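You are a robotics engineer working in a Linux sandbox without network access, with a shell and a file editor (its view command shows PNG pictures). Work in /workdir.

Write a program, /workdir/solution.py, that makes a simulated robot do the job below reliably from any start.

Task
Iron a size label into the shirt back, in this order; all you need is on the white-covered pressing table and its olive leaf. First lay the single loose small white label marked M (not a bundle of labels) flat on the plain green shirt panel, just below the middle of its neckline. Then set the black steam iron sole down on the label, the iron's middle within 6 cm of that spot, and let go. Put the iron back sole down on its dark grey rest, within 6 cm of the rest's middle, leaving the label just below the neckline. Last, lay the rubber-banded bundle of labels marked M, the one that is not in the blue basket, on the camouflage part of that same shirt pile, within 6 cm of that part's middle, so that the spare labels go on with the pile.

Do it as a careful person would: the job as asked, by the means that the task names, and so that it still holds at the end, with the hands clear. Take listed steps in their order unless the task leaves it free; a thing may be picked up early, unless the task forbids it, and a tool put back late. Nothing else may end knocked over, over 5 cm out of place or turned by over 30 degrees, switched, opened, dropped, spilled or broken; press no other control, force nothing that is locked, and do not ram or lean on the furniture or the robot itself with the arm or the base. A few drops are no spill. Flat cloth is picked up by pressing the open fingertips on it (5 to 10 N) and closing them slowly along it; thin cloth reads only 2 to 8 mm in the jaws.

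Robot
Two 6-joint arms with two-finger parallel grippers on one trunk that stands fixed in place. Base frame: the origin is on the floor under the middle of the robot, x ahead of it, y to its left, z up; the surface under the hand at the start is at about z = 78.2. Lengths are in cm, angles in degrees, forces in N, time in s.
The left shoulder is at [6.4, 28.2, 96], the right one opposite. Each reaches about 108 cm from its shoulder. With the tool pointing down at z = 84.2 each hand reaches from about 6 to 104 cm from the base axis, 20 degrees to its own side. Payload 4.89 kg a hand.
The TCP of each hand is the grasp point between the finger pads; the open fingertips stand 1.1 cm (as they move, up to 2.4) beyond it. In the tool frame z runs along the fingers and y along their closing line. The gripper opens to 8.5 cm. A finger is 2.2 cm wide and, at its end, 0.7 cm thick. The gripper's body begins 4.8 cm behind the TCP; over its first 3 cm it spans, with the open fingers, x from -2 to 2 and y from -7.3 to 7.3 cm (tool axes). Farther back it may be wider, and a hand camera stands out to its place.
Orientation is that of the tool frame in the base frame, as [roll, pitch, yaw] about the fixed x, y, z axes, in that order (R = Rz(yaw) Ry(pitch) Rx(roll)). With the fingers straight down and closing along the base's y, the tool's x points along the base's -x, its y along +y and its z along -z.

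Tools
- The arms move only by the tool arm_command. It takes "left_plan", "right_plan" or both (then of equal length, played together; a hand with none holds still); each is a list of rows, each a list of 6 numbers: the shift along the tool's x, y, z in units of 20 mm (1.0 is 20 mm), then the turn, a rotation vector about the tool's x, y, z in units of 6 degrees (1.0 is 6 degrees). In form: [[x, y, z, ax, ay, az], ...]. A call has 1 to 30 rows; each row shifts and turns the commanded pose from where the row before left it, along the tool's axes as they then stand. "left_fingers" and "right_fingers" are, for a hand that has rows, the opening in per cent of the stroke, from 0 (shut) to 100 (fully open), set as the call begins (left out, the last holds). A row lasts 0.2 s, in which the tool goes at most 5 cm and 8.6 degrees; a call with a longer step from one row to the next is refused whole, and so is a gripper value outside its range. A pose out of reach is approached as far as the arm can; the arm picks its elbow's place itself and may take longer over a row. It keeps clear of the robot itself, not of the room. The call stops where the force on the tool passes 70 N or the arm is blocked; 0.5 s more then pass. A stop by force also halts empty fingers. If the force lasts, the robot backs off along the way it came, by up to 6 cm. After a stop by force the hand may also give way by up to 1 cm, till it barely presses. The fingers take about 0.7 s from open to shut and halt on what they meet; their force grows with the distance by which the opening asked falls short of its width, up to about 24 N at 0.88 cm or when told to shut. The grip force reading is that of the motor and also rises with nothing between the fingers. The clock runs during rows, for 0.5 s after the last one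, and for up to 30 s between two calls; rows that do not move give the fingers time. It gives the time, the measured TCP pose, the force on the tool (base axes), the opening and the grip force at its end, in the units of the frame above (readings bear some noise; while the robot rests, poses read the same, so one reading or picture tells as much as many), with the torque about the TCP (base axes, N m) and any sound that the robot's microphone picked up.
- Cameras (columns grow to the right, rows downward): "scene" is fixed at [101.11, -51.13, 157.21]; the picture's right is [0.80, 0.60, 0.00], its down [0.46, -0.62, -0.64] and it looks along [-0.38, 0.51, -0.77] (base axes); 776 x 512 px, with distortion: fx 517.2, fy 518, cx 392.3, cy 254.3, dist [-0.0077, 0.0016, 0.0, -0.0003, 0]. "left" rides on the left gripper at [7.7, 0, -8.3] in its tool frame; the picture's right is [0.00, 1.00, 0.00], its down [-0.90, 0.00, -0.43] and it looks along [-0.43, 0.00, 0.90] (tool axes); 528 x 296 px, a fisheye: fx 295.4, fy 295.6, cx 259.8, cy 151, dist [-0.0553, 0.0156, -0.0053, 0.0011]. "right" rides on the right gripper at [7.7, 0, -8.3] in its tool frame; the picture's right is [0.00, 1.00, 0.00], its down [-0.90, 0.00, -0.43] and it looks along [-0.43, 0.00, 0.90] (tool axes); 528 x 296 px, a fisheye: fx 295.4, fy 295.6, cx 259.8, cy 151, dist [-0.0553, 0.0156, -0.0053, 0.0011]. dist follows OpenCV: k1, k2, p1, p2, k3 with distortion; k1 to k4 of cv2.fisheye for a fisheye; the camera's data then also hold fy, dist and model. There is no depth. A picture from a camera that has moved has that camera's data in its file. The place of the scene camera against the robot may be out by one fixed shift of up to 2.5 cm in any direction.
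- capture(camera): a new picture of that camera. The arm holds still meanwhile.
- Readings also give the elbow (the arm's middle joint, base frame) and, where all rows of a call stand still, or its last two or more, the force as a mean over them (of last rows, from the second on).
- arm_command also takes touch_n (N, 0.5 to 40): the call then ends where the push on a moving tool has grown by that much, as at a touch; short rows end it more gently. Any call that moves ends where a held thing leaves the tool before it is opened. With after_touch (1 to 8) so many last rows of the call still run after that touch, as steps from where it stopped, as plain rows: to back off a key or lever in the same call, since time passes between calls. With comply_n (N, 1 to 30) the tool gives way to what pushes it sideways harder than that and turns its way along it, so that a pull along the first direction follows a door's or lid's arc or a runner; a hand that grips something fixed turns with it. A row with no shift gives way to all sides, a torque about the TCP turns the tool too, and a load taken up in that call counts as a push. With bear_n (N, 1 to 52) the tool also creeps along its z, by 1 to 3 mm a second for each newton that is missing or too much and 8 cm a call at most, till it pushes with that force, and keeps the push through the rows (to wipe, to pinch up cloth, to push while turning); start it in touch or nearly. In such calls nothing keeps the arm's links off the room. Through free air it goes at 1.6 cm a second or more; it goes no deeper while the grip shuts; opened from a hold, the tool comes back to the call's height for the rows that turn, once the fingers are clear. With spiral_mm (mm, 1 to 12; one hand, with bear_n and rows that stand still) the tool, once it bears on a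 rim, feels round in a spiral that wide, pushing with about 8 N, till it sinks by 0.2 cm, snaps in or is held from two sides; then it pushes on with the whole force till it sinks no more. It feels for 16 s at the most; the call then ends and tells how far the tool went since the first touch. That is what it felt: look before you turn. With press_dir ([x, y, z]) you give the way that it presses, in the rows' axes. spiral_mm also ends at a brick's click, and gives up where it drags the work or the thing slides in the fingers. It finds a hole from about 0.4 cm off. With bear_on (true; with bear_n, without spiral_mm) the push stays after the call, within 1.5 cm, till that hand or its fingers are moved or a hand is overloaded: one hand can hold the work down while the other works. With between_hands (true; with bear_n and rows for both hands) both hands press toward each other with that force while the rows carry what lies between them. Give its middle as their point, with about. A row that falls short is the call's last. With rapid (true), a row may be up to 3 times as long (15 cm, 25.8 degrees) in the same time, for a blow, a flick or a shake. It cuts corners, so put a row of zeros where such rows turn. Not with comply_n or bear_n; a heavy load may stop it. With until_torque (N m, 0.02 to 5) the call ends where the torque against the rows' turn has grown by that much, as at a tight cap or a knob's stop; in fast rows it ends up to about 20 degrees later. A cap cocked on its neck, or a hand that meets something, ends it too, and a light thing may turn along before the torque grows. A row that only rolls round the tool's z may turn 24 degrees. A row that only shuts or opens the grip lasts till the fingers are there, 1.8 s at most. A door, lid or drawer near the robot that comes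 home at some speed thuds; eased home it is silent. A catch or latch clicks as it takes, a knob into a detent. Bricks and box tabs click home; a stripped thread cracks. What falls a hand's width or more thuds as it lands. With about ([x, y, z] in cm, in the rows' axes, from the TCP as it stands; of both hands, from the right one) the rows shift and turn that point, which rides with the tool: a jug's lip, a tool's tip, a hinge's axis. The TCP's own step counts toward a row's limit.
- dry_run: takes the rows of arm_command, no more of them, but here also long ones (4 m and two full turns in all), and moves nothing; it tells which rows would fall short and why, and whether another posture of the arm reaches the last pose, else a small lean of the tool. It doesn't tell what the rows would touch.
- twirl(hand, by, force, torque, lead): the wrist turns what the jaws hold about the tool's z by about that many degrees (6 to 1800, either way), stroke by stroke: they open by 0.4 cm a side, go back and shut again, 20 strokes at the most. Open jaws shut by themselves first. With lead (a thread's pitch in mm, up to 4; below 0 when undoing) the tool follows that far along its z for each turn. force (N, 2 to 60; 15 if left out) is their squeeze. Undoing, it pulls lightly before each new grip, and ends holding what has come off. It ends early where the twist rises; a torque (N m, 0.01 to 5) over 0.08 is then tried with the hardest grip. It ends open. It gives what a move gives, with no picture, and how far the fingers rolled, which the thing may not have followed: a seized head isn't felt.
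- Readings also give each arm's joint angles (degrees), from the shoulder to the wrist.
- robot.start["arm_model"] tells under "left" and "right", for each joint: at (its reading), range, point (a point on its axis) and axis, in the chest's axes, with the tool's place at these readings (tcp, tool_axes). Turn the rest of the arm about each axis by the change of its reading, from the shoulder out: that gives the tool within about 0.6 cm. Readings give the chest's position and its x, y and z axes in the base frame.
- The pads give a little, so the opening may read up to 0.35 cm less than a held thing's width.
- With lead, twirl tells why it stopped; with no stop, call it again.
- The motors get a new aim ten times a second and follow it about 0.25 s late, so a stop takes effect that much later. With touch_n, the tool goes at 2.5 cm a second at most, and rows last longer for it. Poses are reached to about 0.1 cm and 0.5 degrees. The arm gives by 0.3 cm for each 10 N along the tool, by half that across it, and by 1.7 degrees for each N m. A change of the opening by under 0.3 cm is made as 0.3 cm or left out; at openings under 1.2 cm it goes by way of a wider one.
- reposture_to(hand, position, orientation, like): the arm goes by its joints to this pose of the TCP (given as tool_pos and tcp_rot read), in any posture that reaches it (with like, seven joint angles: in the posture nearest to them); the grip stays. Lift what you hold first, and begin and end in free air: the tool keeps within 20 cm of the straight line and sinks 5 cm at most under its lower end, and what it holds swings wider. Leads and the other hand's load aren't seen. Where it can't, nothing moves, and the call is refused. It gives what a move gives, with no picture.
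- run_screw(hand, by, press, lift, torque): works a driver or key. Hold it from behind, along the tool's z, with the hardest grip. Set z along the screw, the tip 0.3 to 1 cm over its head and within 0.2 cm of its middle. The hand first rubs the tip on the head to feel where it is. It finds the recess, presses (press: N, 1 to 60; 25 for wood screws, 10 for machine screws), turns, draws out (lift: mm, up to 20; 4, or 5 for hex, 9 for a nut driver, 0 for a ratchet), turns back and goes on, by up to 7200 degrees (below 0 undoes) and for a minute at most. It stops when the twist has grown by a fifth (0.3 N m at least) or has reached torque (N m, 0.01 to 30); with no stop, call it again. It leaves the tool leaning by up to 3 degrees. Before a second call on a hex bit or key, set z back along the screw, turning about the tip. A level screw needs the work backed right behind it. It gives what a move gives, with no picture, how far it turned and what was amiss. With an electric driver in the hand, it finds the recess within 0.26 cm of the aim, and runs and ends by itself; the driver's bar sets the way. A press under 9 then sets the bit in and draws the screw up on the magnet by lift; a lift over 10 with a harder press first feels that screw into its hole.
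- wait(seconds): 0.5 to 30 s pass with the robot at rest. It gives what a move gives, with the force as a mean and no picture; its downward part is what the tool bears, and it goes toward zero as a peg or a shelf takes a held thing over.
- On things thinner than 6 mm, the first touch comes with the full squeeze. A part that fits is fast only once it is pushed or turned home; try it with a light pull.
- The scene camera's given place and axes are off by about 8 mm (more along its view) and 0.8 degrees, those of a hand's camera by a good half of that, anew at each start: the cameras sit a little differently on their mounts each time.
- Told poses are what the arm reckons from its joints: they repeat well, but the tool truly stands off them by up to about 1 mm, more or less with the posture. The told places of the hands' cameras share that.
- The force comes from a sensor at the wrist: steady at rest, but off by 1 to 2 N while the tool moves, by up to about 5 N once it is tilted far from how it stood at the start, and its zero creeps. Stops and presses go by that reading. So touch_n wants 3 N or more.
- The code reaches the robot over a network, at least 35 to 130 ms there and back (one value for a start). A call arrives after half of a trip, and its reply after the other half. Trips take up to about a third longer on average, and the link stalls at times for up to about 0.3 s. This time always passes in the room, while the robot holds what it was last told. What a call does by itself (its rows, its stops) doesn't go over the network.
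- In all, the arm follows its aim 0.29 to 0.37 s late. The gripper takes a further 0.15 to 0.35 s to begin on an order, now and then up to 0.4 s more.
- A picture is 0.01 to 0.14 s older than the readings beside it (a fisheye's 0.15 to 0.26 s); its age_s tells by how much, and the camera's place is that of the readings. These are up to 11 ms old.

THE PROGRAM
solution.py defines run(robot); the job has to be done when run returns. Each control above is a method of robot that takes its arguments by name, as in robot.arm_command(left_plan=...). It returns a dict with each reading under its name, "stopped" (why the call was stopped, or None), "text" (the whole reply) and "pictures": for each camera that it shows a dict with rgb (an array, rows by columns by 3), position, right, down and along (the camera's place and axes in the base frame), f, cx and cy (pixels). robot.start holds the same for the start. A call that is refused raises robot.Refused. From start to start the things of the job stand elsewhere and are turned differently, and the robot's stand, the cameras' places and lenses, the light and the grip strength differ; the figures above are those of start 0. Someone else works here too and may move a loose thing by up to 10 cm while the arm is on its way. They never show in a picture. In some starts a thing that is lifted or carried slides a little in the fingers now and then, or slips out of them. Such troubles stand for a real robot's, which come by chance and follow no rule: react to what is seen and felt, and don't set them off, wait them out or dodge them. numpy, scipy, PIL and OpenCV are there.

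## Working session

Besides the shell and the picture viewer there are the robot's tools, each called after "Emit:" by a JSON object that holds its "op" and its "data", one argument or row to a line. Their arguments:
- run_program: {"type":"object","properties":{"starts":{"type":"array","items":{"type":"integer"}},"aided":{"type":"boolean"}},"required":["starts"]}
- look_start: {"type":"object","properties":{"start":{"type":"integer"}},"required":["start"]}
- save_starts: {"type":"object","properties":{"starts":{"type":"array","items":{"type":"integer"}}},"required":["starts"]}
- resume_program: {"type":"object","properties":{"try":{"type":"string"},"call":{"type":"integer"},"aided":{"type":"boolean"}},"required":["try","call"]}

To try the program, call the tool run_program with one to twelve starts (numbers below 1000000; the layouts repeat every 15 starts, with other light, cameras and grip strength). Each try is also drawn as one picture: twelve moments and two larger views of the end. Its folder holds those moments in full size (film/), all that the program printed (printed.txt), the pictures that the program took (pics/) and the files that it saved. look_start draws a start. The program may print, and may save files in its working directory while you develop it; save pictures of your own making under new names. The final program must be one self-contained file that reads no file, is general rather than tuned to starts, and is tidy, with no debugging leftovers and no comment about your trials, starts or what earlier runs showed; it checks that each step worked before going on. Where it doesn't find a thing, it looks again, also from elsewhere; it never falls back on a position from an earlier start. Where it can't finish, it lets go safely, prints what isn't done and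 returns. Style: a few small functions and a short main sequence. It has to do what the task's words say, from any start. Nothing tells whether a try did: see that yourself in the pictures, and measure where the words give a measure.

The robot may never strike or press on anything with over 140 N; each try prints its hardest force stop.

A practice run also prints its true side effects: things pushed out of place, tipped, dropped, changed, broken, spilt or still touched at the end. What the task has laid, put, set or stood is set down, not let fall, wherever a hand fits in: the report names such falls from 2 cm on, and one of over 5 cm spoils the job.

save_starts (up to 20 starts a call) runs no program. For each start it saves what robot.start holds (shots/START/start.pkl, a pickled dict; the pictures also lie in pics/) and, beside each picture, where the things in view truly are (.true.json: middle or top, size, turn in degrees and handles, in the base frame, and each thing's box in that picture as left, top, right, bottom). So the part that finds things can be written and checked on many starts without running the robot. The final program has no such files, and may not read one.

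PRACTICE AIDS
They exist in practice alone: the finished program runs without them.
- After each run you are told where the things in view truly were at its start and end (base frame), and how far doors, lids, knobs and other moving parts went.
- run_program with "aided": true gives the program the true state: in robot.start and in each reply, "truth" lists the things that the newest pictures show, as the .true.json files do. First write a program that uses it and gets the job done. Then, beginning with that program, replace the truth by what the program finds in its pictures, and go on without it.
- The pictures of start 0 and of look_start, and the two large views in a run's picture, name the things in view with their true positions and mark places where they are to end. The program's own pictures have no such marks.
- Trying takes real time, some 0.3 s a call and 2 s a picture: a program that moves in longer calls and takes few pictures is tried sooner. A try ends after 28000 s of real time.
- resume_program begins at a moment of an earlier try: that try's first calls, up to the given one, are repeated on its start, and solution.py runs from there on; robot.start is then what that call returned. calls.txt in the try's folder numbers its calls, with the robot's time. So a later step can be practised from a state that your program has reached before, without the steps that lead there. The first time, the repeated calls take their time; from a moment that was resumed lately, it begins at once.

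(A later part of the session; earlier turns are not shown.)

View /workdir/dev/s.png

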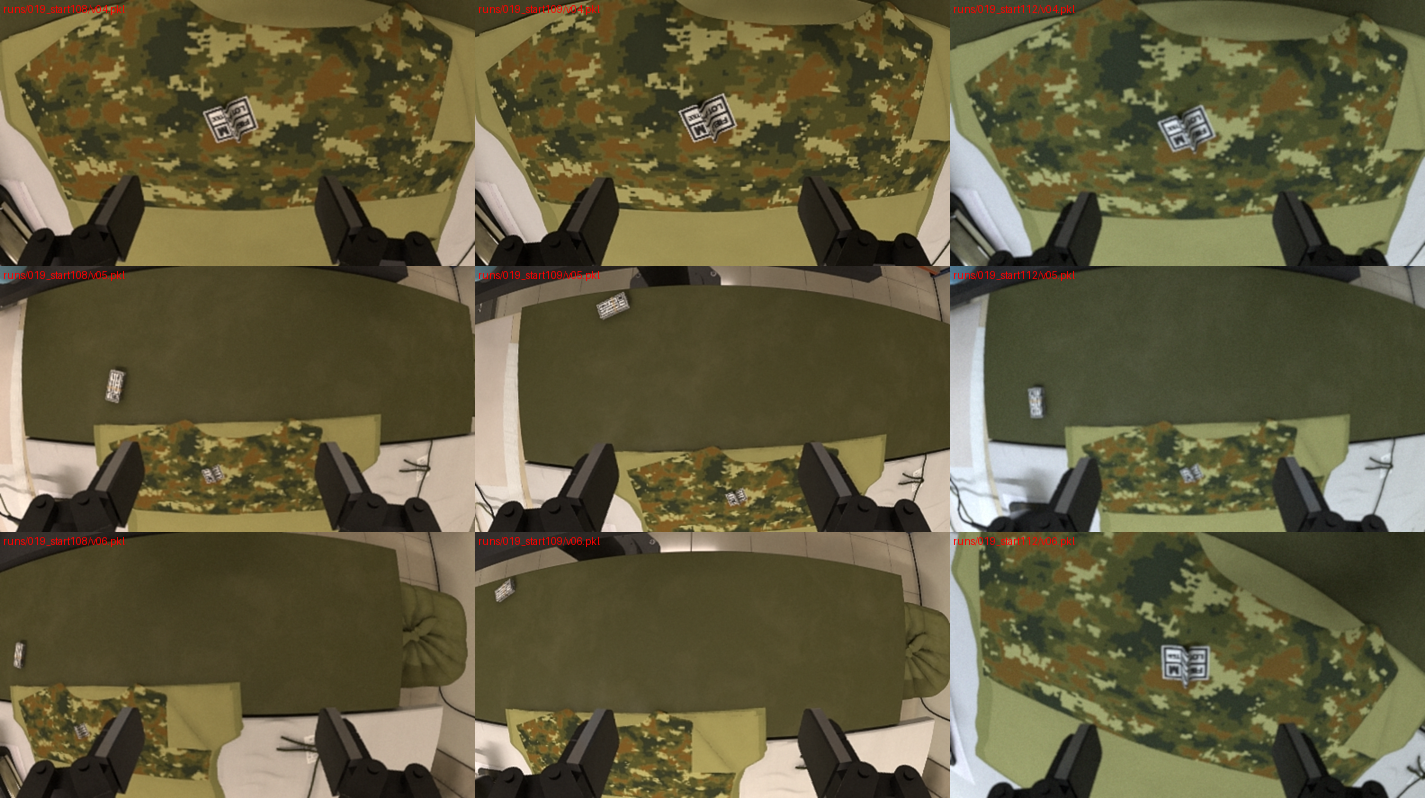

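```bash
cd /workdir && wc -l dev/main.py && cat dev/main.py
```

```text
641 dev/main.py
"""Iron a size label into the shirt back, then lay the spare labels on the pile.

Lengths are in cm, angles in degrees, forces in N; places are in the base frame.
Things are found with the hand cameras, and looked at again before each grasp and after each step.
"""
from collections import namedtuple
from itertools import product

import cv2
import numpy as np
from scipy.ndimage import map_coordinates
from scipy.optimize import minimize
from scipy.spatial.transform import Rotation

TABLE = 78.0            # heights: the pressing table and its leaf,
PILE = 78.2             # the shirt pile,
REST = 79.1             # the iron's rest
STROKE = 8.5            # the gripper's full opening
TIP = 2.4               # nearly shut fingertips stand this far beyond the TCP
TRIES = 6

LABEL_LENGTH = 5.8
PINCH = 3.6             # opening at which both fingertips stand on the label
BELOW_NECK = 4.5        # the label's middle, from the neckline
BUNDLE_WIDTH = 3.0
BUNDLE_HEIGHT = 1.6
HANDLE_WIDTH = 3.2
HANDLE_HEIGHT = 12.6    # the handle's axis over the sole
HANDLE_OPENING = 6.5    # at this opening the lower finger clears the heat dial
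ROLL = 45.0             # the hand rolls about the handle, so that its lower finger bears the iron
BALANCE = (-1.3, 0.0)   # the point of the handle at which the iron hangs level
IRON_MIDDLE = (2.7, -1.6)   # from the handle's middle, ahead and to the left
DETOUR = 18.0           # the iron returns this far behind its place on the rest

# Looks from above: light (1) and dark (-1) boxes, as back, front, right and left edges about the middle;
# they lie so high over what the thing stands on, and must fit with the least score given (1 is perfect).
Pattern = namedtuple("Pattern", "height least boxes")
REST_PATTERN = Pattern(0.0, 0.5, [
    (-1, -12.4, -11.0, -6.0, 6.0), (-1, 11.0, 12.4, -6.0, 6.0),     # its rim
    (-1, -11.0, 11.0, -7.2, -5.8), (-1, -11.0, 11.0, 5.8, 7.2),
    (1, 12.4, 13.8, -6.5, 0.0), (1, -4.0, 11.0, -8.6, -7.2)])       # paper that the iron does not hide
IRON_PATTERN = Pattern(HANDLE_HEIGHT, 0.68, [
    (1, -10.2, -9.4, -0.8, 0.5), (-1, -10.8, -5.6, -2.2, 2.2),      # the heel with its sticker
    (-1, -5.0, 5.0, -1.4, 1.6), (-1, 5.3, 8.2, -1.4, 1.6),          # the handle and its nose
    (1, 8.6, 9.6, -1.4, 1.6), (1, 7.2, 8.4, -2.6, -1.6), (1, 7.2, 8.4, 1.8, 2.8)])
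HEEL_PATTERN = Pattern(HANDLE_HEIGHT, 0.8, [                        # for an iron on dark ground:
    (1, -10.4, -9.4, -1.0, 0.6), (-1, -5.0, 8.0, 0.4, 1.4),         # the sticker and the handle
    (-1, -11.0, -10.6, -1.1, 0.7), (-1, -9.2, -8.8, -1.1, 0.7),     # the sticker's dark surround
    (-1, -10.5, -9.3, -1.6, -1.2), (-1, -10.5, -9.3, 0.8, 1.2)])

# Places over which a hand hovers to search; together they cover the leaf and the table.
LEAF_VIEWS = [(45, 15), (45, -15), (45, 45), (35, -28), (35, 2), (66, 30), (66, 8)]
SHIRT_VIEWS = [(64, 21), (68, 11), (62, 31), (72, 24), (56, 14), (66, 42)]
IRON_VIEWS = [(78, -18), (84, -8), (84, -28), (70, -10), (78, 5), (76, 22)]

Place = namedtuple("Place", "xy yaw z")
Tag = namedtuple("Tag", "xy yaw length width banded")
Shirt = namedtuple("Shirt", "spot yaw camouflage")


class Unfinished(Exception):
    """A step cannot be done."""


# ---------------------------------------------------------------- geometry

def turn(vector, yaw):
    """The plane vector(s) turned by yaw."""
    c, s = np.cos(np.radians(yaw)), np.sin(np.radians(yaw))
    return np.asarray(vector, float) @ np.array([[c, s], [-s, c]])


def heading(vector):
    return float(np.degrees(np.arctan2(vector[1], vector[0])))


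def wrap(angle, period=360.0):
    return (angle + period / 2) % period - period / 2


def gap(a, b):
    return float(np.hypot(a[0] - b[0], a[1] - b[1]))


def at(xy, z):
    """Plane point(s) lifted to the height z."""
    xy = np.asarray(xy, float)[..., :2]
    return np.concatenate([xy, np.full(xy.shape[:-1] + (1,), z)], axis=-1)


def down(yaw=0.0, lean=0.0, roll=0.0):
    """Fingers down and closing across yaw; lean tips them forward along yaw, roll to its left."""
    return Rotation.from_euler("ZXY", [yaw, roll, 180.0 - lean], degrees=True)


def rows_between(pos, rot, to_pos, to_rot, step, swing=8.0):
    """Rows that lead straight from one pose to another, by at most step and swing each."""
    shift, twist = to_pos - pos, (rot.inv() * to_rot).as_rotvec(degrees=True)
    count = int(np.ceil(max(np.linalg.norm(shift) / step, np.linalg.norm(twist) / swing, 1)))
    frames = rot * Rotation.from_rotvec(np.outer(np.arange(count) / count, twist), degrees=True)
    return [[*map(float, row / 2), *map(float, twist / count / 6)] for row in frames.inv().apply(shift / count)]


# ---------------------------------------------------------------- pictures

def project(picture, points):
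    """Pixels (column, row) of base-frame points in a hand camera's fisheye picture."""
    ray = np.asarray(points, float) - picture["position"]
    x, y, z = (ray @ picture[axis] for axis in ("right", "down", "along"))
    radius = np.hypot(x, y) + 1e-9
    angle = np.minimum(np.arctan2(radius, z), 1.5)
    scale = angle * np.polyval([*picture["dist"][::-1], 1.0], angle ** 2) / radius
    return np.stack([picture["f"] * x * scale + picture["cx"],
                     picture["fy"] * y * scale + picture["cy"]], axis=-1)


def sample(image, picture, points):
    pixels = project(picture, points)
    return map_coordinates(image, [pixels[..., 1], pixels[..., 0]], order=1, mode="nearest")


def white_of(rgb):
    """The colour of the whitest things in a picture."""
    return rgb[rgb[..., 2] >= np.percentile(rgb[..., 2], 99.7)].mean(axis=0)


def mount_error(picture, pos, rot):
    """The camera's shift on its mount (tool axes), found from the outline of the open fingertips."""
    shade = np.log(cv2.GaussianBlur(picture["rgb"][..., 1].astype(np.float32), (0, 0), 1.2) + 20)
    edges = [((1.1, 4.3, 1.1), (1.1, 4.9, 1.1), (0, 0, 1)),
             ((1.0, 4.25, 1.1), (-1.0, 4.25, 1.1), (0, -0.7, 0.7)),
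             ((-1.1, 4.25, 1.0), (-1.1, 4.25, -2.0), (0, -1, 0))]
    line = np.concatenate([np.linspace(a, b, 10) for a, b, _ in edges])
    out = np.repeat([0.1 * np.array(n) for _, _, n in edges], 10, axis=0)
    outer, inner = (pos + rot.apply(np.vstack([p, p * (1, -1, 1)])) for p in (line + out, line - out))

    def cost(shift):
        moved = rot.apply(shift)[..., None, :]
        return np.mean(sample(shade, picture, inner - moved) - sample(shade, picture, outer - moved), axis=-1)

    shifts = np.array(list(product(*(np.arange(-most, most + 0.01, 0.125) for most in (1.75, 1.5, 2.75)))))
    best = shifts[np.argmin(cost(shifts))]
    simplex = np.vstack([best, best + 0.1 * np.eye(3)])
    return minimize(cost, best, method="Nelder-Mead", options={"initial_simplex": simplex}).x


def free_pixels(picture, pos, rot):
    """Mask of the pixels that the hand's own open fingers do not cover."""
    free = np.ones(picture["rgb"].shape[:2], np.uint8)
    for side in (1, -1):
        pad = product((-1.3, 1.3), (side * 4.05, side * 5.6), (-4.5, 1.3))
        corners = np.array([*pad, (1.3, side * 8.5, -2.0), (-1.3, side * 8.5, -4.5)])
        cv2.fillConvexPoly(free, cv2.convexHull(project(picture, pos + rot.apply(corners)).astype(np.int32)), 0)
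    return free


class TopView:
    """A white-balanced picture laid flat on the plane z; columns run along x, rows along y."""

    def __init__(self, picture, centre, reach, z, cell):
        self.cell = cell
        steps = cell * np.arange(-int(reach / cell), int(reach / cell) + 1)
        self.xy = np.asarray(centre[:2], float) + np.stack(np.meshgrid(steps, steps), axis=-1)
        rgb = (picture["rgb"] / picture["white"]).astype(np.float32)
        pixels = project(picture, at(self.xy, z)).astype(np.float32)
        self.seen = cv2.remap(picture["free"], pixels, None, cv2.INTER_NEAREST) > 0
        flat = cv2.remap(rgb, pixels, None, cv2.INTER_LINEAR, borderMode=cv2.BORDER_REPLICATE)
        self.red, self.green, self.blue = cv2.split(flat)
        soft = cv2.GaussianBlur(flat, (0, 0), 1.5)
        self.cloth = self.seen & (soft[..., 2] < 0.8 * soft[..., 1])

    def shape(self, mask, operation, size):
        """A morphological operation with a disc of the given diameter."""
        across = int(size / self.cell) | 1
        disc = cv2.getStructuringElement(cv2.MORPH_ELLIPSE, (across, across))
        return cv2.morphologyEx(mask.astype(np.uint8), operation, disc) > 0

    def blobs(self, mask, least, most=np.inf):
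        """Connected parts of a mask with an area (cm^2) in the range, largest first."""
        _, index, stats, _ = cv2.connectedComponentsWithStats(mask.astype(np.uint8))
        areas = stats[:, cv2.CC_STAT_AREA] * self.cell ** 2
        return [index == i for i in np.argsort(-areas) if i and least <= areas[i] <= most]

    def ring(self, blob, near, far):
        return self.shape(blob, cv2.MORPH_DILATE, 2 * far) & ~self.shape(blob, cv2.MORPH_DILATE, 2 * near)

    def box(self, mask):
        """Middle, direction of the long side, length and width of a mask."""
        middle, (length, width), yaw = cv2.minAreaRect(self.xy[mask].astype(np.float32))
        if length < width:
            length, width, yaw = width, length, yaw + 90
        return np.array(middle), wrap(yaw, 180), length, width


# ---------------------------------------------------------------- things in a picture

def tags_in(picture, centre, reach, banded):
    """Loose labels or banded bundles (small white oblongs on cloth), nearest to centre first."""
    view = TopView(picture, centre, reach, TABLE + (BUNDLE_HEIGHT if banded else 0.1), 0.08 if reach < 20 else 0.2)
    white = view.seen & (view.blue > 0.42) & (view.blue > 0.83 * view.green)
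    pale = view.shape(white, cv2.MORPH_CLOSE, 1.0)
    small = pale & ~view.shape(view.shape(pale, cv2.MORPH_OPEN, 5.0), cv2.MORPH_DILATE, 0.6)
    tags = []
    for blob in view.blobs(view.shape(small, cv2.MORPH_OPEN, 1.2), 4.0, 32.0):
        if view.cloth[view.ring(blob, 0.5, 1.5)].mean() < 0.5 or not view.seen[view.ring(blob, 0.1, 0.4)].all():
            continue
        xy, yaw, length, width = view.box(white & view.shape(blob, cv2.MORPH_DILATE, 0.6))
        if length < 8.5 and width < 5.0:
            tags.append(Tag(xy, yaw, length, width, has_band(view, xy, yaw)))
    return sorted((tag for tag in tags if tag.banded == banded), key=lambda tag: gap(tag.xy, centre))


def has_band(view, xy, yaw):
    """Whether an orange stripe, the rubber band, runs across a tag's middle."""
    local = turn(view.xy - xy, -yaw)
    warmth = (view.red - view.blue) / (view.red + view.blue + 0.2)
    stripes = [warmth[(abs(local[..., 0] - u) < 0.15) & (abs(local[..., 1]) < 0.9)].mean()
               for u in np.arange(-1.3, 1.31, 0.1)]
    return bool(max(stripes) - np.percentile(stripes, 30) > 0.04)


def shirt_in(picture, centre):
    """The label's spot below the neckline, the way the neck opens, and the camouflage part's middle."""
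    view = TopView(picture, centre, 55.0, PILE, 0.25)
    hue = cv2.GaussianBlur((view.red - view.green) / (view.red + view.green + 0.1), (0, 0), 1.5)
    dappled = cv2.blur(abs(hue - cv2.blur(hue, (25, 25))) * view.seen, (17, 17)) > 0.007
    patterned = view.blobs(view.shape(view.shape(dappled, cv2.MORPH_CLOSE, 3.0), cv2.MORPH_OPEN, 7.0), 600, 1600)
    plain = view.blobs(view.shape(view.cloth & (view.green > 0.45), cv2.MORPH_OPEN, 2.0), 300)
    if not patterned or not plain:
        return None
    camouflage = view.xy[patterned[0]].mean(axis=0)
    outlines, _ = cv2.findContours(plain[0].astype(np.uint8), cv2.RETR_EXTERNAL, cv2.CHAIN_APPROX_NONE)
    hull = cv2.fillConvexPoly(np.zeros(hue.shape, np.uint8), cv2.convexHull(np.vstack(outlines)), 1) > 0
    bare = view.seen & ~view.cloth & (view.blue > 0.5)
    for notch in view.blobs(view.shape(hull & ~plain[0], cv2.MORPH_OPEN, 1.0), 20.0, 110.0):
        xy, yaw, length, depth = view.box(notch)
        away = heading(xy - camouflage)
        yaw = away + wrap(yaw + 90 - away, 180)
        if 10 < length < 22 and 2.5 < depth < 8 and abs(yaw - away) < 25 and bare[notch].mean() > 0.7:
            return Shirt(xy - turn((depth / 2 + BELOW_NECK, 0), yaw), yaw, camouflage)
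    return None


def pattern_in(picture, near, pattern):
    """The place about near at which all boxes of a pattern fit, or None."""
    place = near
    for cell, span, turns in ((0.2, 22.0, np.arange(-60, 61, 2.0)), (0.08, 0.8, np.arange(-5, 5.1, 0.5))):
        view = TopView(picture, place.xy, span + 16.0, near.z + pattern.height, cell)
        lightness = np.where(view.seen, np.clip((view.green - 0.5) * 6, -1, 1), 0).astype(np.float32)
        score, yaw, shift = max(fit_pattern(lightness, cell, span, pattern, yaw) for yaw in place.yaw + turns)
        place = Place(place.xy + turn(shift, yaw), wrap(yaw), near.z)
    return place if score > pattern.least else None


def fit_pattern(lightness, cell, span, pattern, yaw):
    """Score, yaw and shift (along the pattern's axes) of its best fit about the middle of a top view."""
    middle, steps = len(lightness) // 2, int(span / cell)
    spin = cv2.getRotationMatrix2D((middle, middle), yaw, 1.0)
    sums = cv2.integral(cv2.warpAffine(lightness, spin, lightness.shape))
    fits = []
    for sign, *box in pattern.boxes:
        back, front, right, left = (int(round(edge / cell + 0.5)) + middle - steps for edge in box)
        a, b, c, d = (sums[v:v + 2 * steps + 1, u:u + 2 * steps + 1] for v in (right, left) for u in (back, front))
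        fits.append(sign * (a - b - c + d) / ((front - back) * (left - right)))
    score = (np.mean(fits, axis=0) + np.min(fits, axis=0)) / 2
    row, column = np.unravel_index(score.argmax(), score.shape)
    return score.max(), yaw, ((column - steps) * cell, (row - steps) * cell)


# ---------------------------------------------------------------- the hands

class Hand:
    """One arm with its gripper and camera; it sends its partner aside before it looks at anything."""

    def __init__(self, robot, side):
        self.robot, self.side = robot, side
        self.aside = np.array([48.0, 53.0 if side == "left" else -53.0, 110.0])
        self.first_sight = robot.start["pictures"][side]["rgb"]
        self.partner = self.mount = None
        self.note(robot.start)

    def nearest(self, xy):
        """The hand on whose side a place lies."""
        return self if (xy[1] > 0) == (self.side == "left") else self.partner

    def note(self, reply):
        self.pos = np.array(reply[f"{self.side}_tool_pos"], float)
        self.rot = Rotation.from_euler("xyz", reply[f"{self.side}_tcp_rot"], degrees=True)
        self.load = -float(reply[f"{self.side}_force"][2])
        self.opening = float(reply[f"{self.side}_grip_width"])
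        self.stopped = reply.get("stopped")

    def play(self, rows, opening=None, **options):
        if opening is not None:
            options[f"{self.side}_fingers"] = 100 * opening / STROKE
        self.note(self.robot.arm_command(**{f"{self.side}_plan": rows}, **options))

    def stay(self, rows, **options):
        self.play([[0.0] * 6] * rows, **options)

    def move(self, pos, rot=None, step=4.0, **options):
        """Go straight to a pose; tells whether the hand got there."""
        rows = rows_between(self.pos, self.rot, pos, self.rot if rot is None else rot, step)
        for first in range(0, len(rows), 30):
            self.play(rows[first:first + 30], **options)
            if self.stopped:
                return False
        return np.linalg.norm(self.pos - pos) < 1.2

    def rise(self, by, **options):
        return self.move(self.pos + (0, 0, by), **options)

    def touch(self, z, force):
        """Sink gently till something pushes back, at most to the height z."""
        self.move(at(self.pos, z), step=0.3, touch_n=force)

    def reaches(self, *poses):
        path = [(self.pos, self.rot), *poses]
        rows = [rows_between(*a, *b, step=np.inf, swing=np.inf)[0] for a, b in zip(path, path[1:])]
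        return "every row is in reach" in self.robot.dry_run(**{f"{self.side}_plan": rows})["text"]

    def park(self):
        if np.linalg.norm(self.pos - self.aside) > 3.0:
            if self.pos[2] < 100.0:
                self.move(at(self.pos, 102.0))
            self.move(self.aside, down(), opening=STROKE)

    def look(self, pos, rot):
        """A picture from the given pose, with the camera's true place, its white and the fingers' mask."""
        self.partner.park()
        if self.pos[2] < 98.0 and gap(self.pos, pos) > 15.0:
            self.move(at(self.pos, 100.0))
        self.move(pos, rot, opening=STROKE)
        self.stay(2)
        picture = dict(self.robot.capture(camera=self.side)["pictures"][self.side])
        if self.mount is None:
            silhouette = np.maximum(picture["rgb"], self.first_sight)
            self.mount = mount_error(dict(picture, rgb=silhouette), self.pos, self.rot)
        picture["position"] = picture["position"] + self.rot.apply(self.mount)
        picture["white"] = np.maximum(white_of(picture["rgb"]), 0.7 * white_of(self.first_sight))
        picture["free"] = free_pixels(picture, self.pos, self.rot)
        return picture


# ---------------------------------------------------------------- searching

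def find_shirt(hand):
    for xy in SHIRT_VIEWS:
        shirt = shirt_in(hand.look(at(xy, TABLE + 38), down(0, -10)), xy)
        if shirt:
            return shirt
    raise Unfinished("the shirt's neckline is not in sight")


def grasp_yaw(tag):
    """The fingers close along a label and across a bundle."""
    return wrap(tag.yaw + (0 if tag.banded else 90), 180)


def inspect_tag(hand, xy, banded, yaw=0.0):
    """The label or bundle near xy, seen from right above it, or None."""
    tag = None
    for _ in range(3):
        tags = tags_in(hand.look(at(xy, TABLE + 11), down(yaw)), xy, 16.0, banded)
        if not tags:
            return None
        tag = tags[0]
        if gap(tag.xy, xy) < 2.0:
            break
        xy = tag.xy
    return tag


def find_tag(hand, banded, near=None):
    """The loose label or the banded bundle: first near where it should be, then all over the cloth."""
    tag = None if near is None else inspect_tag(hand, near, banded)
    if tag:
        return tag
    for xy in sorted(LEAF_VIEWS, key=lambda xy: hand.nearest(xy) is not hand):
        for seen in tags_in(hand.nearest(xy).look(at(xy, TABLE + 38), down(0, -20)), xy, 50.0, banded):
            if hand.reaches((at(seen.xy, TABLE + 11), down())):
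                tag = inspect_tag(hand, seen.xy, banded, grasp_yaw(seen))
                if tag:
                    return tag
    raise Unfinished(f"the {'bundle' if banded else 'label'} is not in sight or not in reach")


def view_pattern(hand, near, patterns, backs):
    """Look for one of the patterns from above and behind near, from up to two of the distances in backs."""
    scout = hand.nearest(near.xy)
    scout.partner.park()
    poses = [(at(near.xy - turn((back, 0), near.yaw), TABLE + 31), down(near.yaw, max(back - 4, 0)))
             for back in backs]
    for pose in [pose for pose in poses if scout.reaches(pose)][:2]:
        picture = scout.look(*pose)
        for pattern in patterns:
            place = pattern_in(picture, near, pattern)
            if place:
                return place
    return None


def view_iron(hand, near, rest):
    on_rest = rest is None or gap(middle_of(near), rest.xy) < 11.0
    near = near._replace(z=REST if on_rest else PILE)
    return view_pattern(hand, near, (IRON_PATTERN, HEEL_PATTERN), (3, 8, 13, 17))


def find_iron(hand, near=None, rest=None):
    """The middle of the iron's handle, the way its nose points and the height of its sole."""
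    for guess in ([near] if near else []) + [Place(np.array(xy, float), 0.0, REST) for xy in IRON_VIEWS]:
        iron = view_iron(hand, guess, rest)
        if iron and gap(iron.xy, guess.xy) > 3.0:
            iron = view_iron(hand, iron, rest)
        if iron:
            return iron
    raise Unfinished("the iron is not in sight")


def find_rest(hand, near):
    """The middle of the rest, empty or under the iron, or None."""
    for yaw in (0.0, 25.0, -25.0):
        rest = view_pattern(hand, near._replace(yaw=near.yaw + yaw), [REST_PATTERN], (6, 11, 16))
        if rest:
            return rest
    return None


# ---------------------------------------------------------------- the label

def spread_label(hand):
    """Lower the pinched label till it touches, and open the fingers along it while they press."""
    hand.touch(TABLE + 1.0, 3)
    hand.stay(3, bear_n=5)
    hand.stay(5, opening=PINCH, bear_n=5)
    hand.rise(5.0, step=1.0)


def carry_label(hand, label, shirt):
    """Pinch the label up and spread it out on its spot; returns where the hand ended."""
    hand.move(at(label.xy, TABLE + TIP + 1.2), down(grasp_yaw(label)), opening=PINCH)
    hand.touch(TABLE + 0.5, 4)
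    hand.stay(3, bear_n=7)
    hand.stay(5, opening=0, bear_n=7)
    if hand.rise(2.0, step=0.7) and hand.opening > 0.06:
        hand.move(at(shirt.spot, hand.pos[2]), down(wrap(shirt.yaw, 180)), step=3.0)
    if hand.opening > 0.06:
        spread_label(hand)
    else:
        hand.rise(5.0)
    return hand.pos[:2]


def smooth_label(hand, label):
    """Press the fold out of the label with the fingertips: the middle, then both ends."""
    for along in (0.0, -1.7, 1.7):
        hand.move(at(label.xy + turn((along, 0), label.yaw), PILE + TIP + 2.0), down(label.yaw), opening=0.8)
        hand.touch(TABLE + 1.0, 6)
        hand.stay(3, bear_n=8)
        hand.rise(2.4, step=1.0)
    hand.rise(4.0)


def lies_flat(label):
    return label.length > LABEL_LENGTH - 0.6 and label.width > 2.4


def lay_label(hand, shirt, near=None):
    smoothed = False
    for _ in range(TRIES + 2):
        label = find_tag(hand, False, near)
        if gap(label.xy, shirt.spot) > 2.5:
            near, smoothed = carry_label(hand, label, shirt), False
        elif smoothed and lies_flat(label):
            return label
        else:
            smooth_label(hand, label)
            near, smoothed = label.xy, True
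    raise Unfinished("the label does not lie flat below the neckline")


# ---------------------------------------------------------------- the iron

def holds(hand, width):
    return abs(hand.opening - width) < 0.55


def handle_place(middle, yaw, z):
    """Where the handle is when the iron stands with its middle at the given point."""
    return Place(middle - turn(IRON_MIDDLE, yaw), yaw, z)


def middle_of(iron):
    return iron.xy + turn(IRON_MIDDLE, iron.yaw)


def grip_point(iron):
    return at(iron.xy + turn(BALANCE, iron.yaw), iron.z + HANDLE_HEIGHT)


def least_lean(hand, *places):
    """The least forward lean of the hand with which it can hold the iron over all these places."""
    for lean in range(0, 26, 5):
        if hand.reaches(*((grip_point(p) + at(turn((1.0, 0), p.yaw), 4.0), down(p.yaw, lean, ROLL)) for p in places)):
            return lean
    raise Unfinished("the iron cannot be carried that far")


def unload(hand, empty):
    """Lower the iron till its whole weight rests on what is under it."""
    hand.touch(hand.pos[2] - 6.0, 12)
    for _ in range(8):
        hand.stay(2)
        if hand.load - empty < 2.5:
            break
        hand.rise(-min(0.03 * (hand.load - empty) + 0.05, 0.5), step=0.3)


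def way_to(iron, target):
    """The places that the iron passes. Its stiff leads lie across the empty rest and would shove it
    along, so on the way back the iron first draws them off behind it."""
    across = turn(iron.xy - target.xy, -target.yaw)[1]
    if target.z < REST or across < 14.0:
        return [target]
    return [*(Place(target.xy + turn((-DETOUR, side), target.yaw), target.yaw - 10, REST)
              for side in (across - 7.0, 0.0)), target]


def carry_iron(hand, iron, target):
    """Carry the iron low by its handle, set it down at target and let go; returns where it was left."""
    hand.partner.park()
    lean = least_lean(hand, iron, target)
    rot = down(iron.yaw, lean, ROLL)
    grip = grip_point(iron) - rot.apply((0, 0, 0.2))
    hand.move(grip - rot.apply((0, 0, 9)), rot, opening=HANDLE_OPENING)
    hand.stay(2)
    empty = hand.load
    if hand.move(grip, step=1.5, touch_n=6):
        hand.stay(5, opening=0)
        height = REST + HANDLE_HEIGHT + 2.4
        if holds(hand, HANDLE_WIDTH) and hand.move(at(grip, height), step=0.5):
            for place in way_to(iron, target):
                pose = at(grip_point(place), height), down(place.yaw, lean, ROLL)
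                if hand.load - empty < 12 or not hand.move(*pose, step=2.0):
                    break
        if holds(hand, HANDLE_WIDTH) and hand.load - empty > 6:
            unload(hand, empty)
    yaw = wrap(heading(hand.rot.apply((0, 1, 0))) - 90)
    released = Place(hand.pos[:2] - turn(BALANCE, yaw), yaw, target.z)
    hand.stay(5, opening=HANDLE_OPENING)
    hand.move(hand.pos - hand.rot.apply((0, 0, 12)))
    return released


def put_iron_back(hand, iron, rest):
    """Stand the iron on its rest, and see that it is there."""
    rest = find_rest(hand, rest) or rest
    for _ in range(TRIES):
        released = carry_iron(hand, iron, handle_place(rest.xy, rest.yaw, REST))
        rest = find_rest(hand, rest)
        if not rest:
            break
        iron = find_iron(hand, released, rest)
        if gap(middle_of(iron), rest.xy) < 2.8:
            return
    raise Unfinished("the iron is not seen on its rest")


def iron_label(hand, label, shirt):
    """Stand the iron on the label, let go and see that it is there; the iron goes back in any case."""
    iron = find_iron(hand)
    rest = iron._replace(xy=middle_of(iron))
    target = handle_place(label.xy, shirt.yaw, PILE)
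    try:
        for _ in range(TRIES):
            iron = carry_iron(hand, iron, target)
            iron = find_iron(hand, iron, rest)
            if gap(iron.xy, target.xy) < 2.2:
                return
        raise Unfinished("the iron does not stand on the label")
    finally:
        put_iron_back(hand, iron, rest)


# ---------------------------------------------------------------- the bundle

def carry_bundle(hand, bundle, goal):
    """Take the bundle by its sides and set it down at goal, keeping low over the cloth."""
    hand.move(at(bundle.xy, TABLE + TIP + 2.5), down(grasp_yaw(bundle)), opening=5.5)
    hand.touch(TABLE + 1.0, 4)
    if hand.pos[2] < TABLE + TIP + 0.7:
        hand.rise(0.7)
        hand.stay(4, opening=BUNDLE_WIDTH - 1.0)
        height = hand.pos[2] + 1.9
        for xy in (bundle.xy, (max(bundle.xy[0], goal[0] - 18.0), goal[1]), goal):
            if not (holds(hand, BUNDLE_WIDTH) and hand.move(at(xy, height), step=3.0)):
                break
        if holds(hand, BUNDLE_WIDTH):
            hand.touch(TABLE + 1.0, 4)
        hand.stay(4, opening=5.5)
    hand.rise(6.0, step=2.0)
    return hand.pos[:2]


def lay_bundle(hand, goal):
    near = None
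    for _ in range(TRIES):
        bundle = find_tag(hand, True, near)
        if gap(bundle.xy, goal) < 3.0:
            return
        near = carry_bundle(hand, bundle, goal)
    raise Unfinished("the bundle does not lie on the camouflage part")


# ---------------------------------------------------------------- the job

def fix_label(left, right):
    """Lay the label and iron it in, anew if it has not stayed on its spot; returns the shirt."""
    shirt, near = find_shirt(left), None
    for _ in range(3):
        label = lay_label(left, shirt, near)
        iron_label(right, label, shirt)
        shirt = find_shirt(left)
        near = find_tag(left, False, label.xy).xy
        if gap(near, shirt.spot) < 3.5:
            return shirt
    raise Unfinished("the label does not stay below the neckline")


def run(robot):
    left, right = Hand(robot, "left"), Hand(robot, "right")
    left.partner, right.partner = right, left
    undone = "ironing the label in and laying the bundle"
    try:
        shirt = fix_label(left, right)
        undone = "laying the bundle"
        lay_bundle(right, shirt.camouflage)
    except (Unfinished, robot.Refused) as problem:
        print(f"Not done: {undone} ({problem})")
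    left.park()
    right.park()
```

```bash
cd /workdir && cat dev/hook.py dev/inject.py dev/rep.py dev/show.py dev/x2.py; ls runs; ls runs/019_*
```

```text
# ---- development hooks
import pickle as _pk
def _log(*a):
    with open('log.txt','a') as f: f.write(' '.join(map(str,a))+'\n')
np.set_printoptions(precision=2,suppress=True)
_n=[0]
def _wrapf(name):
    f=globals()[name]
    def g(*a,**k):
        r=f(*a,**k); _log('##',name,r); return r
    globals()[name]=g
for _name in 'tags_in shirt_in pattern_in least_lean mount_error carry_iron find_rest carry_label carry_bundle'.split(): _wrapf(_name)
_fit=fit_pattern; _best=[0]
def fit_pattern(l,cell,*a):
    r=_fit(l,cell,*a)
    if cell<.1: _best[0]=max(_best[0],r[0])
    return r
_pin=pattern_in
def pattern_in(*a):
    _best[0]=-1; r=_pin(*a); _log('## score %.2f'%_best[0]); return r
_play=Hand.play
def _p(s,rows,opening=None,**o):
    rb=s.robot
    class W:
        def arm_command(_,**k):
            s._r=rb.arm_command(**k); return s._r
    s.robot=W()
    try: _play(s,rows,opening,**o)
    finally: s.robot=rb
    L=s._r;h=s.side
    _log(L['time'],h[0],len(rows),opening,o,L[h+'_tool_pos'],L[h+'_tcp_rot'],'F',L[h+'_force'],'T',L[h+'_ft_torque'],'w',L[h+'_grip_width'],L[h+'_finger_force'],(L['stopped'] or '')[:110],[l[:150] for l in L['text'].split('\n') if l!=L['stopped'] and not l.startswith(('left_','right_','time','chest','left joints','right joints'))] or '')
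Hand.play=_p
_look=Hand.look
def _l(s,pos,rot):
    p=_look(s,pos,rot); _n[0]+=1; _pk.dump({'pictures':{s.side:p}},open('v%02d.pkl'%_n[0],'wb')); _log('## look',_n[0]); return p
Hand.look=_l

# ---- injected drops
import sys as _sys
_plan={'carry_label':[(1,0.5),(1,0.65)],'carry_iron':[(1,0.2),None,(2,0.97),None],'carry_bundle':[(2,0.45)]}
_st={'name':None,'n':0,'job':None}
def _inj(name):
    f=globals()[name]
    def g(*a):
        _st.update(name=name,n=0,job=_plan[name].pop(0) if _plan[name] else None)
        try: return f(*a)
        finally: _st['job']=None
    globals()[name]=g
for _name in _plan: _inj(_name)
_mv=Hand.move
def _m(s,pos,rot=None,step=4.0,**o):
    if _st['job'] and s.opening<3.5 and gap(pos,s.pos)>4:
        _st['n']+=1
        if _st['n']==_st['job'][0]:
            fr=_st['job'][1]; _st['job']=None
            r=s.rot if rot is None else s.rot*Rotation.from_rotvec(fr*(s.rot.inv()*rot).as_rotvec())
            _mv(s,s.pos+fr*(pos-s.pos),r,step)
            keep={'carry_label':0,'carry_iron':0,'carry_bundle':2.0}[_st['name']]
            s.stay(5,opening={'carry_label':5,'carry_iron':8,'carry_bundle':5}[_st['name']]); _log('## DROP',_st['name'],s.pos)
            s.opening=keep; s.stopped='drop'; return False
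    return _mv(s,pos,rot,step,**o)
Hand.move=_m
import sys,glob,re
for d in sys.argv[1:]:
    print('==',d,open(d+'/printed.txt').read()[-300:])
    for l in open(d+'/log.txt'):
        l=l.strip()
        if l.startswith('## look') or 'mount' in l: continue
        if l.startswith('##'):
            l=re.sub(r'np.float64|array|xy=|yaw=|length=|width=|banded=|[()\[\]]|Place|Tag|Shirt|camouflage=|spot=','',l[3:])
            l=re.sub(r'(\d+\.\d)\d+(e-\d+)?',r'\1',l); l=re.sub(r'[ ,]+',' ',l)
            print(l.replace('pattern_in','pat').replace('tags_in','tag'),end=' | ')
        elif ('stopped' in l and 'as much as was asked' not in l) or "['" in l:
            print('\n  !!',l[:16],l[l.index(' w '):][:220])
    print()
import sys,pickle,glob,numpy as np
from PIL import Image, ImageDraw
def sheet(ims,names,out,cols=2,scale=1.5):
    ims=[i.resize((int(i.width*scale),int(i.height*scale)),Image.LANCZOS) for i in ims]
    w=max(i.width for i in ims);h=max(i.height for i in ims)
    W=Image.new('RGB',(w*cols,h*((len(ims)+cols-1)//cols)))
    for k,(i,n) in enumerate(zip(ims,names)):
        ImageDraw.Draw(i).text((3,3),n,fill=(255,0,0))
        W.paste(i,(w*(k%cols),h*(k//cols)))
    W.save(out)
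if __name__=='__main__':
    out,cols,scale=sys.argv[1],int(sys.argv[2]),float(sys.argv[3])
    ims=[];names=[]
    for f in sys.argv[4:]:
        if f.endswith('.pkl'):
            r=pickle.load(open(f,'rb'))
            for c,p in r['pictures'].items(): ims.append(Image.fromarray(p['rgb']));names.append(f[-30:])
        else: ims.append(Image.open(f).convert('RGB'));names.append(f[-34:])
    sheet(ims,names,out,cols,scale)

def _tr(r,name):
    t=r.get('truth',[]); t=t.get('things',[]) if isinstance(t,dict) else t
    return [x for x in t if x['name']==name]
_k=[0]
def snap(robot,n,h,pic=False):
    r=robot.capture(camera='right')
    I=_tr(r,'steam iron')
    if pic: _k[0]+=1; _pk.dump(r,open('s%02d.pkl'%_k[0],'wb'))
    if not I: print(n,'no iron'); return None
    t=I[0]; hd=np.array(t['handles'][0])
    print('%-10s t%.0f'%(n,h._r['time']),'tcp',h.pos,'load %.1f w %.2f'%(h.load,h.opening),'handle-tcp',hd-h.pos,'yaw',t['yaw'],'tilt',t['tilt'],'foot',t['foot_top_z'][0])
    return Place(hd[:2],t['yaw'],t['foot_top_z'][0])

def dn(yaw,lean,roll): return Rotation.from_euler("ZXY",[yaw,roll,180-lean],degrees=True)
def run(robot):
    h=Hand(robot,'right'); iron=Place(np.array([78.7,-23.4]),17,REST)
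    for name,mid,yaws in (('neck',(86.5,28),(-10,0,10,20,30,40)),('rest',(87.6,-15),(0,8,17,25)),('restR',(87.6,-26),(0,8,17,25)),('near',(63,-26),(-2,8)),('near2',(63,15),(-2,8))):
        for roll in (45,55):
            o=[]
            for yaw in yaws:
                p=handle_place(np.array(mid,float),yaw,REST)
                ok=[l for l in range(0,31,5) if h.reaches((grip_point(p)+(0,0,4),dn(yaw,l,roll)))]
                o.append((yaw,ok[:1]+ok[-1:]))
            print(name,roll,o)
    for roll,lean in ((45,10),):
        grip,rot=at(iron.xy+turn(BALANCE,iron.yaw),iron.z+HANDLE_HEIGHT),dn(iron.yaw,lean,roll)
        h.move(grip-rot.apply((0,0,8)),rot,opening=5.0); h.stay(2); snap(robot,'before',h,1)
        h.move(grip,step=1.5,touch_n=5); snap(robot,'in',h,1); h.stay(5,opening=0); snap(robot,'shut',h,1)
        _pk.dump(robot.capture(camera='scene'),open('s_scene.pkl','wb'))
        h.rise(2.6,step=0.5); snap(robot,'lifted',h,1)
        h.stay(10); snap(robot,'still',h)
        for st in (1.0,2.0,3.0):
            h.move(h.pos+(0,6,0),step=st); snap(robot,'step %.1f'%st,h)
            h.move(h.pos-(0,6,0),step=st); snap(robot,'back %.1f'%st,h)
        h.move(h.pos-(6,0,0),step=3); snap(robot,'x',h);h.move(h.pos+(6,0,0),step=3); snap(robot,'x',h)
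        unload(h,0); snap(robot,'down',h)
        h.stay(5,opening=5.0); snap(robot,'open',h)
        h.move(h.pos-rot.apply((0,0,10))); snap(robot,'out',h)
002_start0
003_start0
004_start0
004_start1
004_start2
004_start3
004_start4
005_start4
006_start4
007_start4
009_start21
009_start33
009_start35
009_start37
009_start8
010_start8
011_start8
012_start8
013_start100
013_start101
013_start102
013_start103
013_start104
013_start109
014_start105
014_start106
014_start107
014_start108
014_start110
014_start111
014_start112
014_start113
014_start114
015_start108
016_start108
017_start108
018_start105
018_start106
018_start108
018_start112
019_start108
019_start109
019_start112
runs/019_start108:
calls.txt
film
film.png
log.txt
pics
printed.txt
solution.py
v01.pkl
v02.pkl
v03.pkl
v04.pkl
v05.pkl
v06.pkl
v07.pkl
v08.pkl
v09.pkl
v10.pkl
v11.pkl
v12.pkl
v13.pkl
v14.pkl
v15.pkl
v16.pkl
v17.pkl
v18.pkl
v19.pkl
v20.pkl
v21.pkl
v22.pkl
v23.pkl
v24.pkl
v25.pkl
v26.pkl
v27.pkl
v28.pkl
v29.pkl
v30.pkl
v31.pkl
v32.pkl
v33.pkl
v34.pkl

runs/019_start109:
calls.txt
film
film.png
log.txt
pics
printed.txt
solution.py
v01.pkl
v02.pkl
v03.pkl
v04.pkl
v05.pkl
v06.pkl
v07.pkl
v08.pkl
v09.pkl
v10.pkl
v11.pkl
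v12.pkl
v13.pkl
v14.pkl
v15.pkl
v16.pkl
v17.pkl
v18.pkl
v19.pkl
v20.pkl
v21.pkl
v22.pkl

runs/019_start112:
calls.txt
film
film.png
log.txt
pics
printed.txt
solution.py
v01.pkl
v02.pkl
v03.pkl
v04.pkl
v05.pkl
v06.pkl
v07.pkl
v08.pkl
v09.pkl
v10.pkl
v11.pkl
v12.pkl
v13.pkl
v14.pkl
v15.pkl
```

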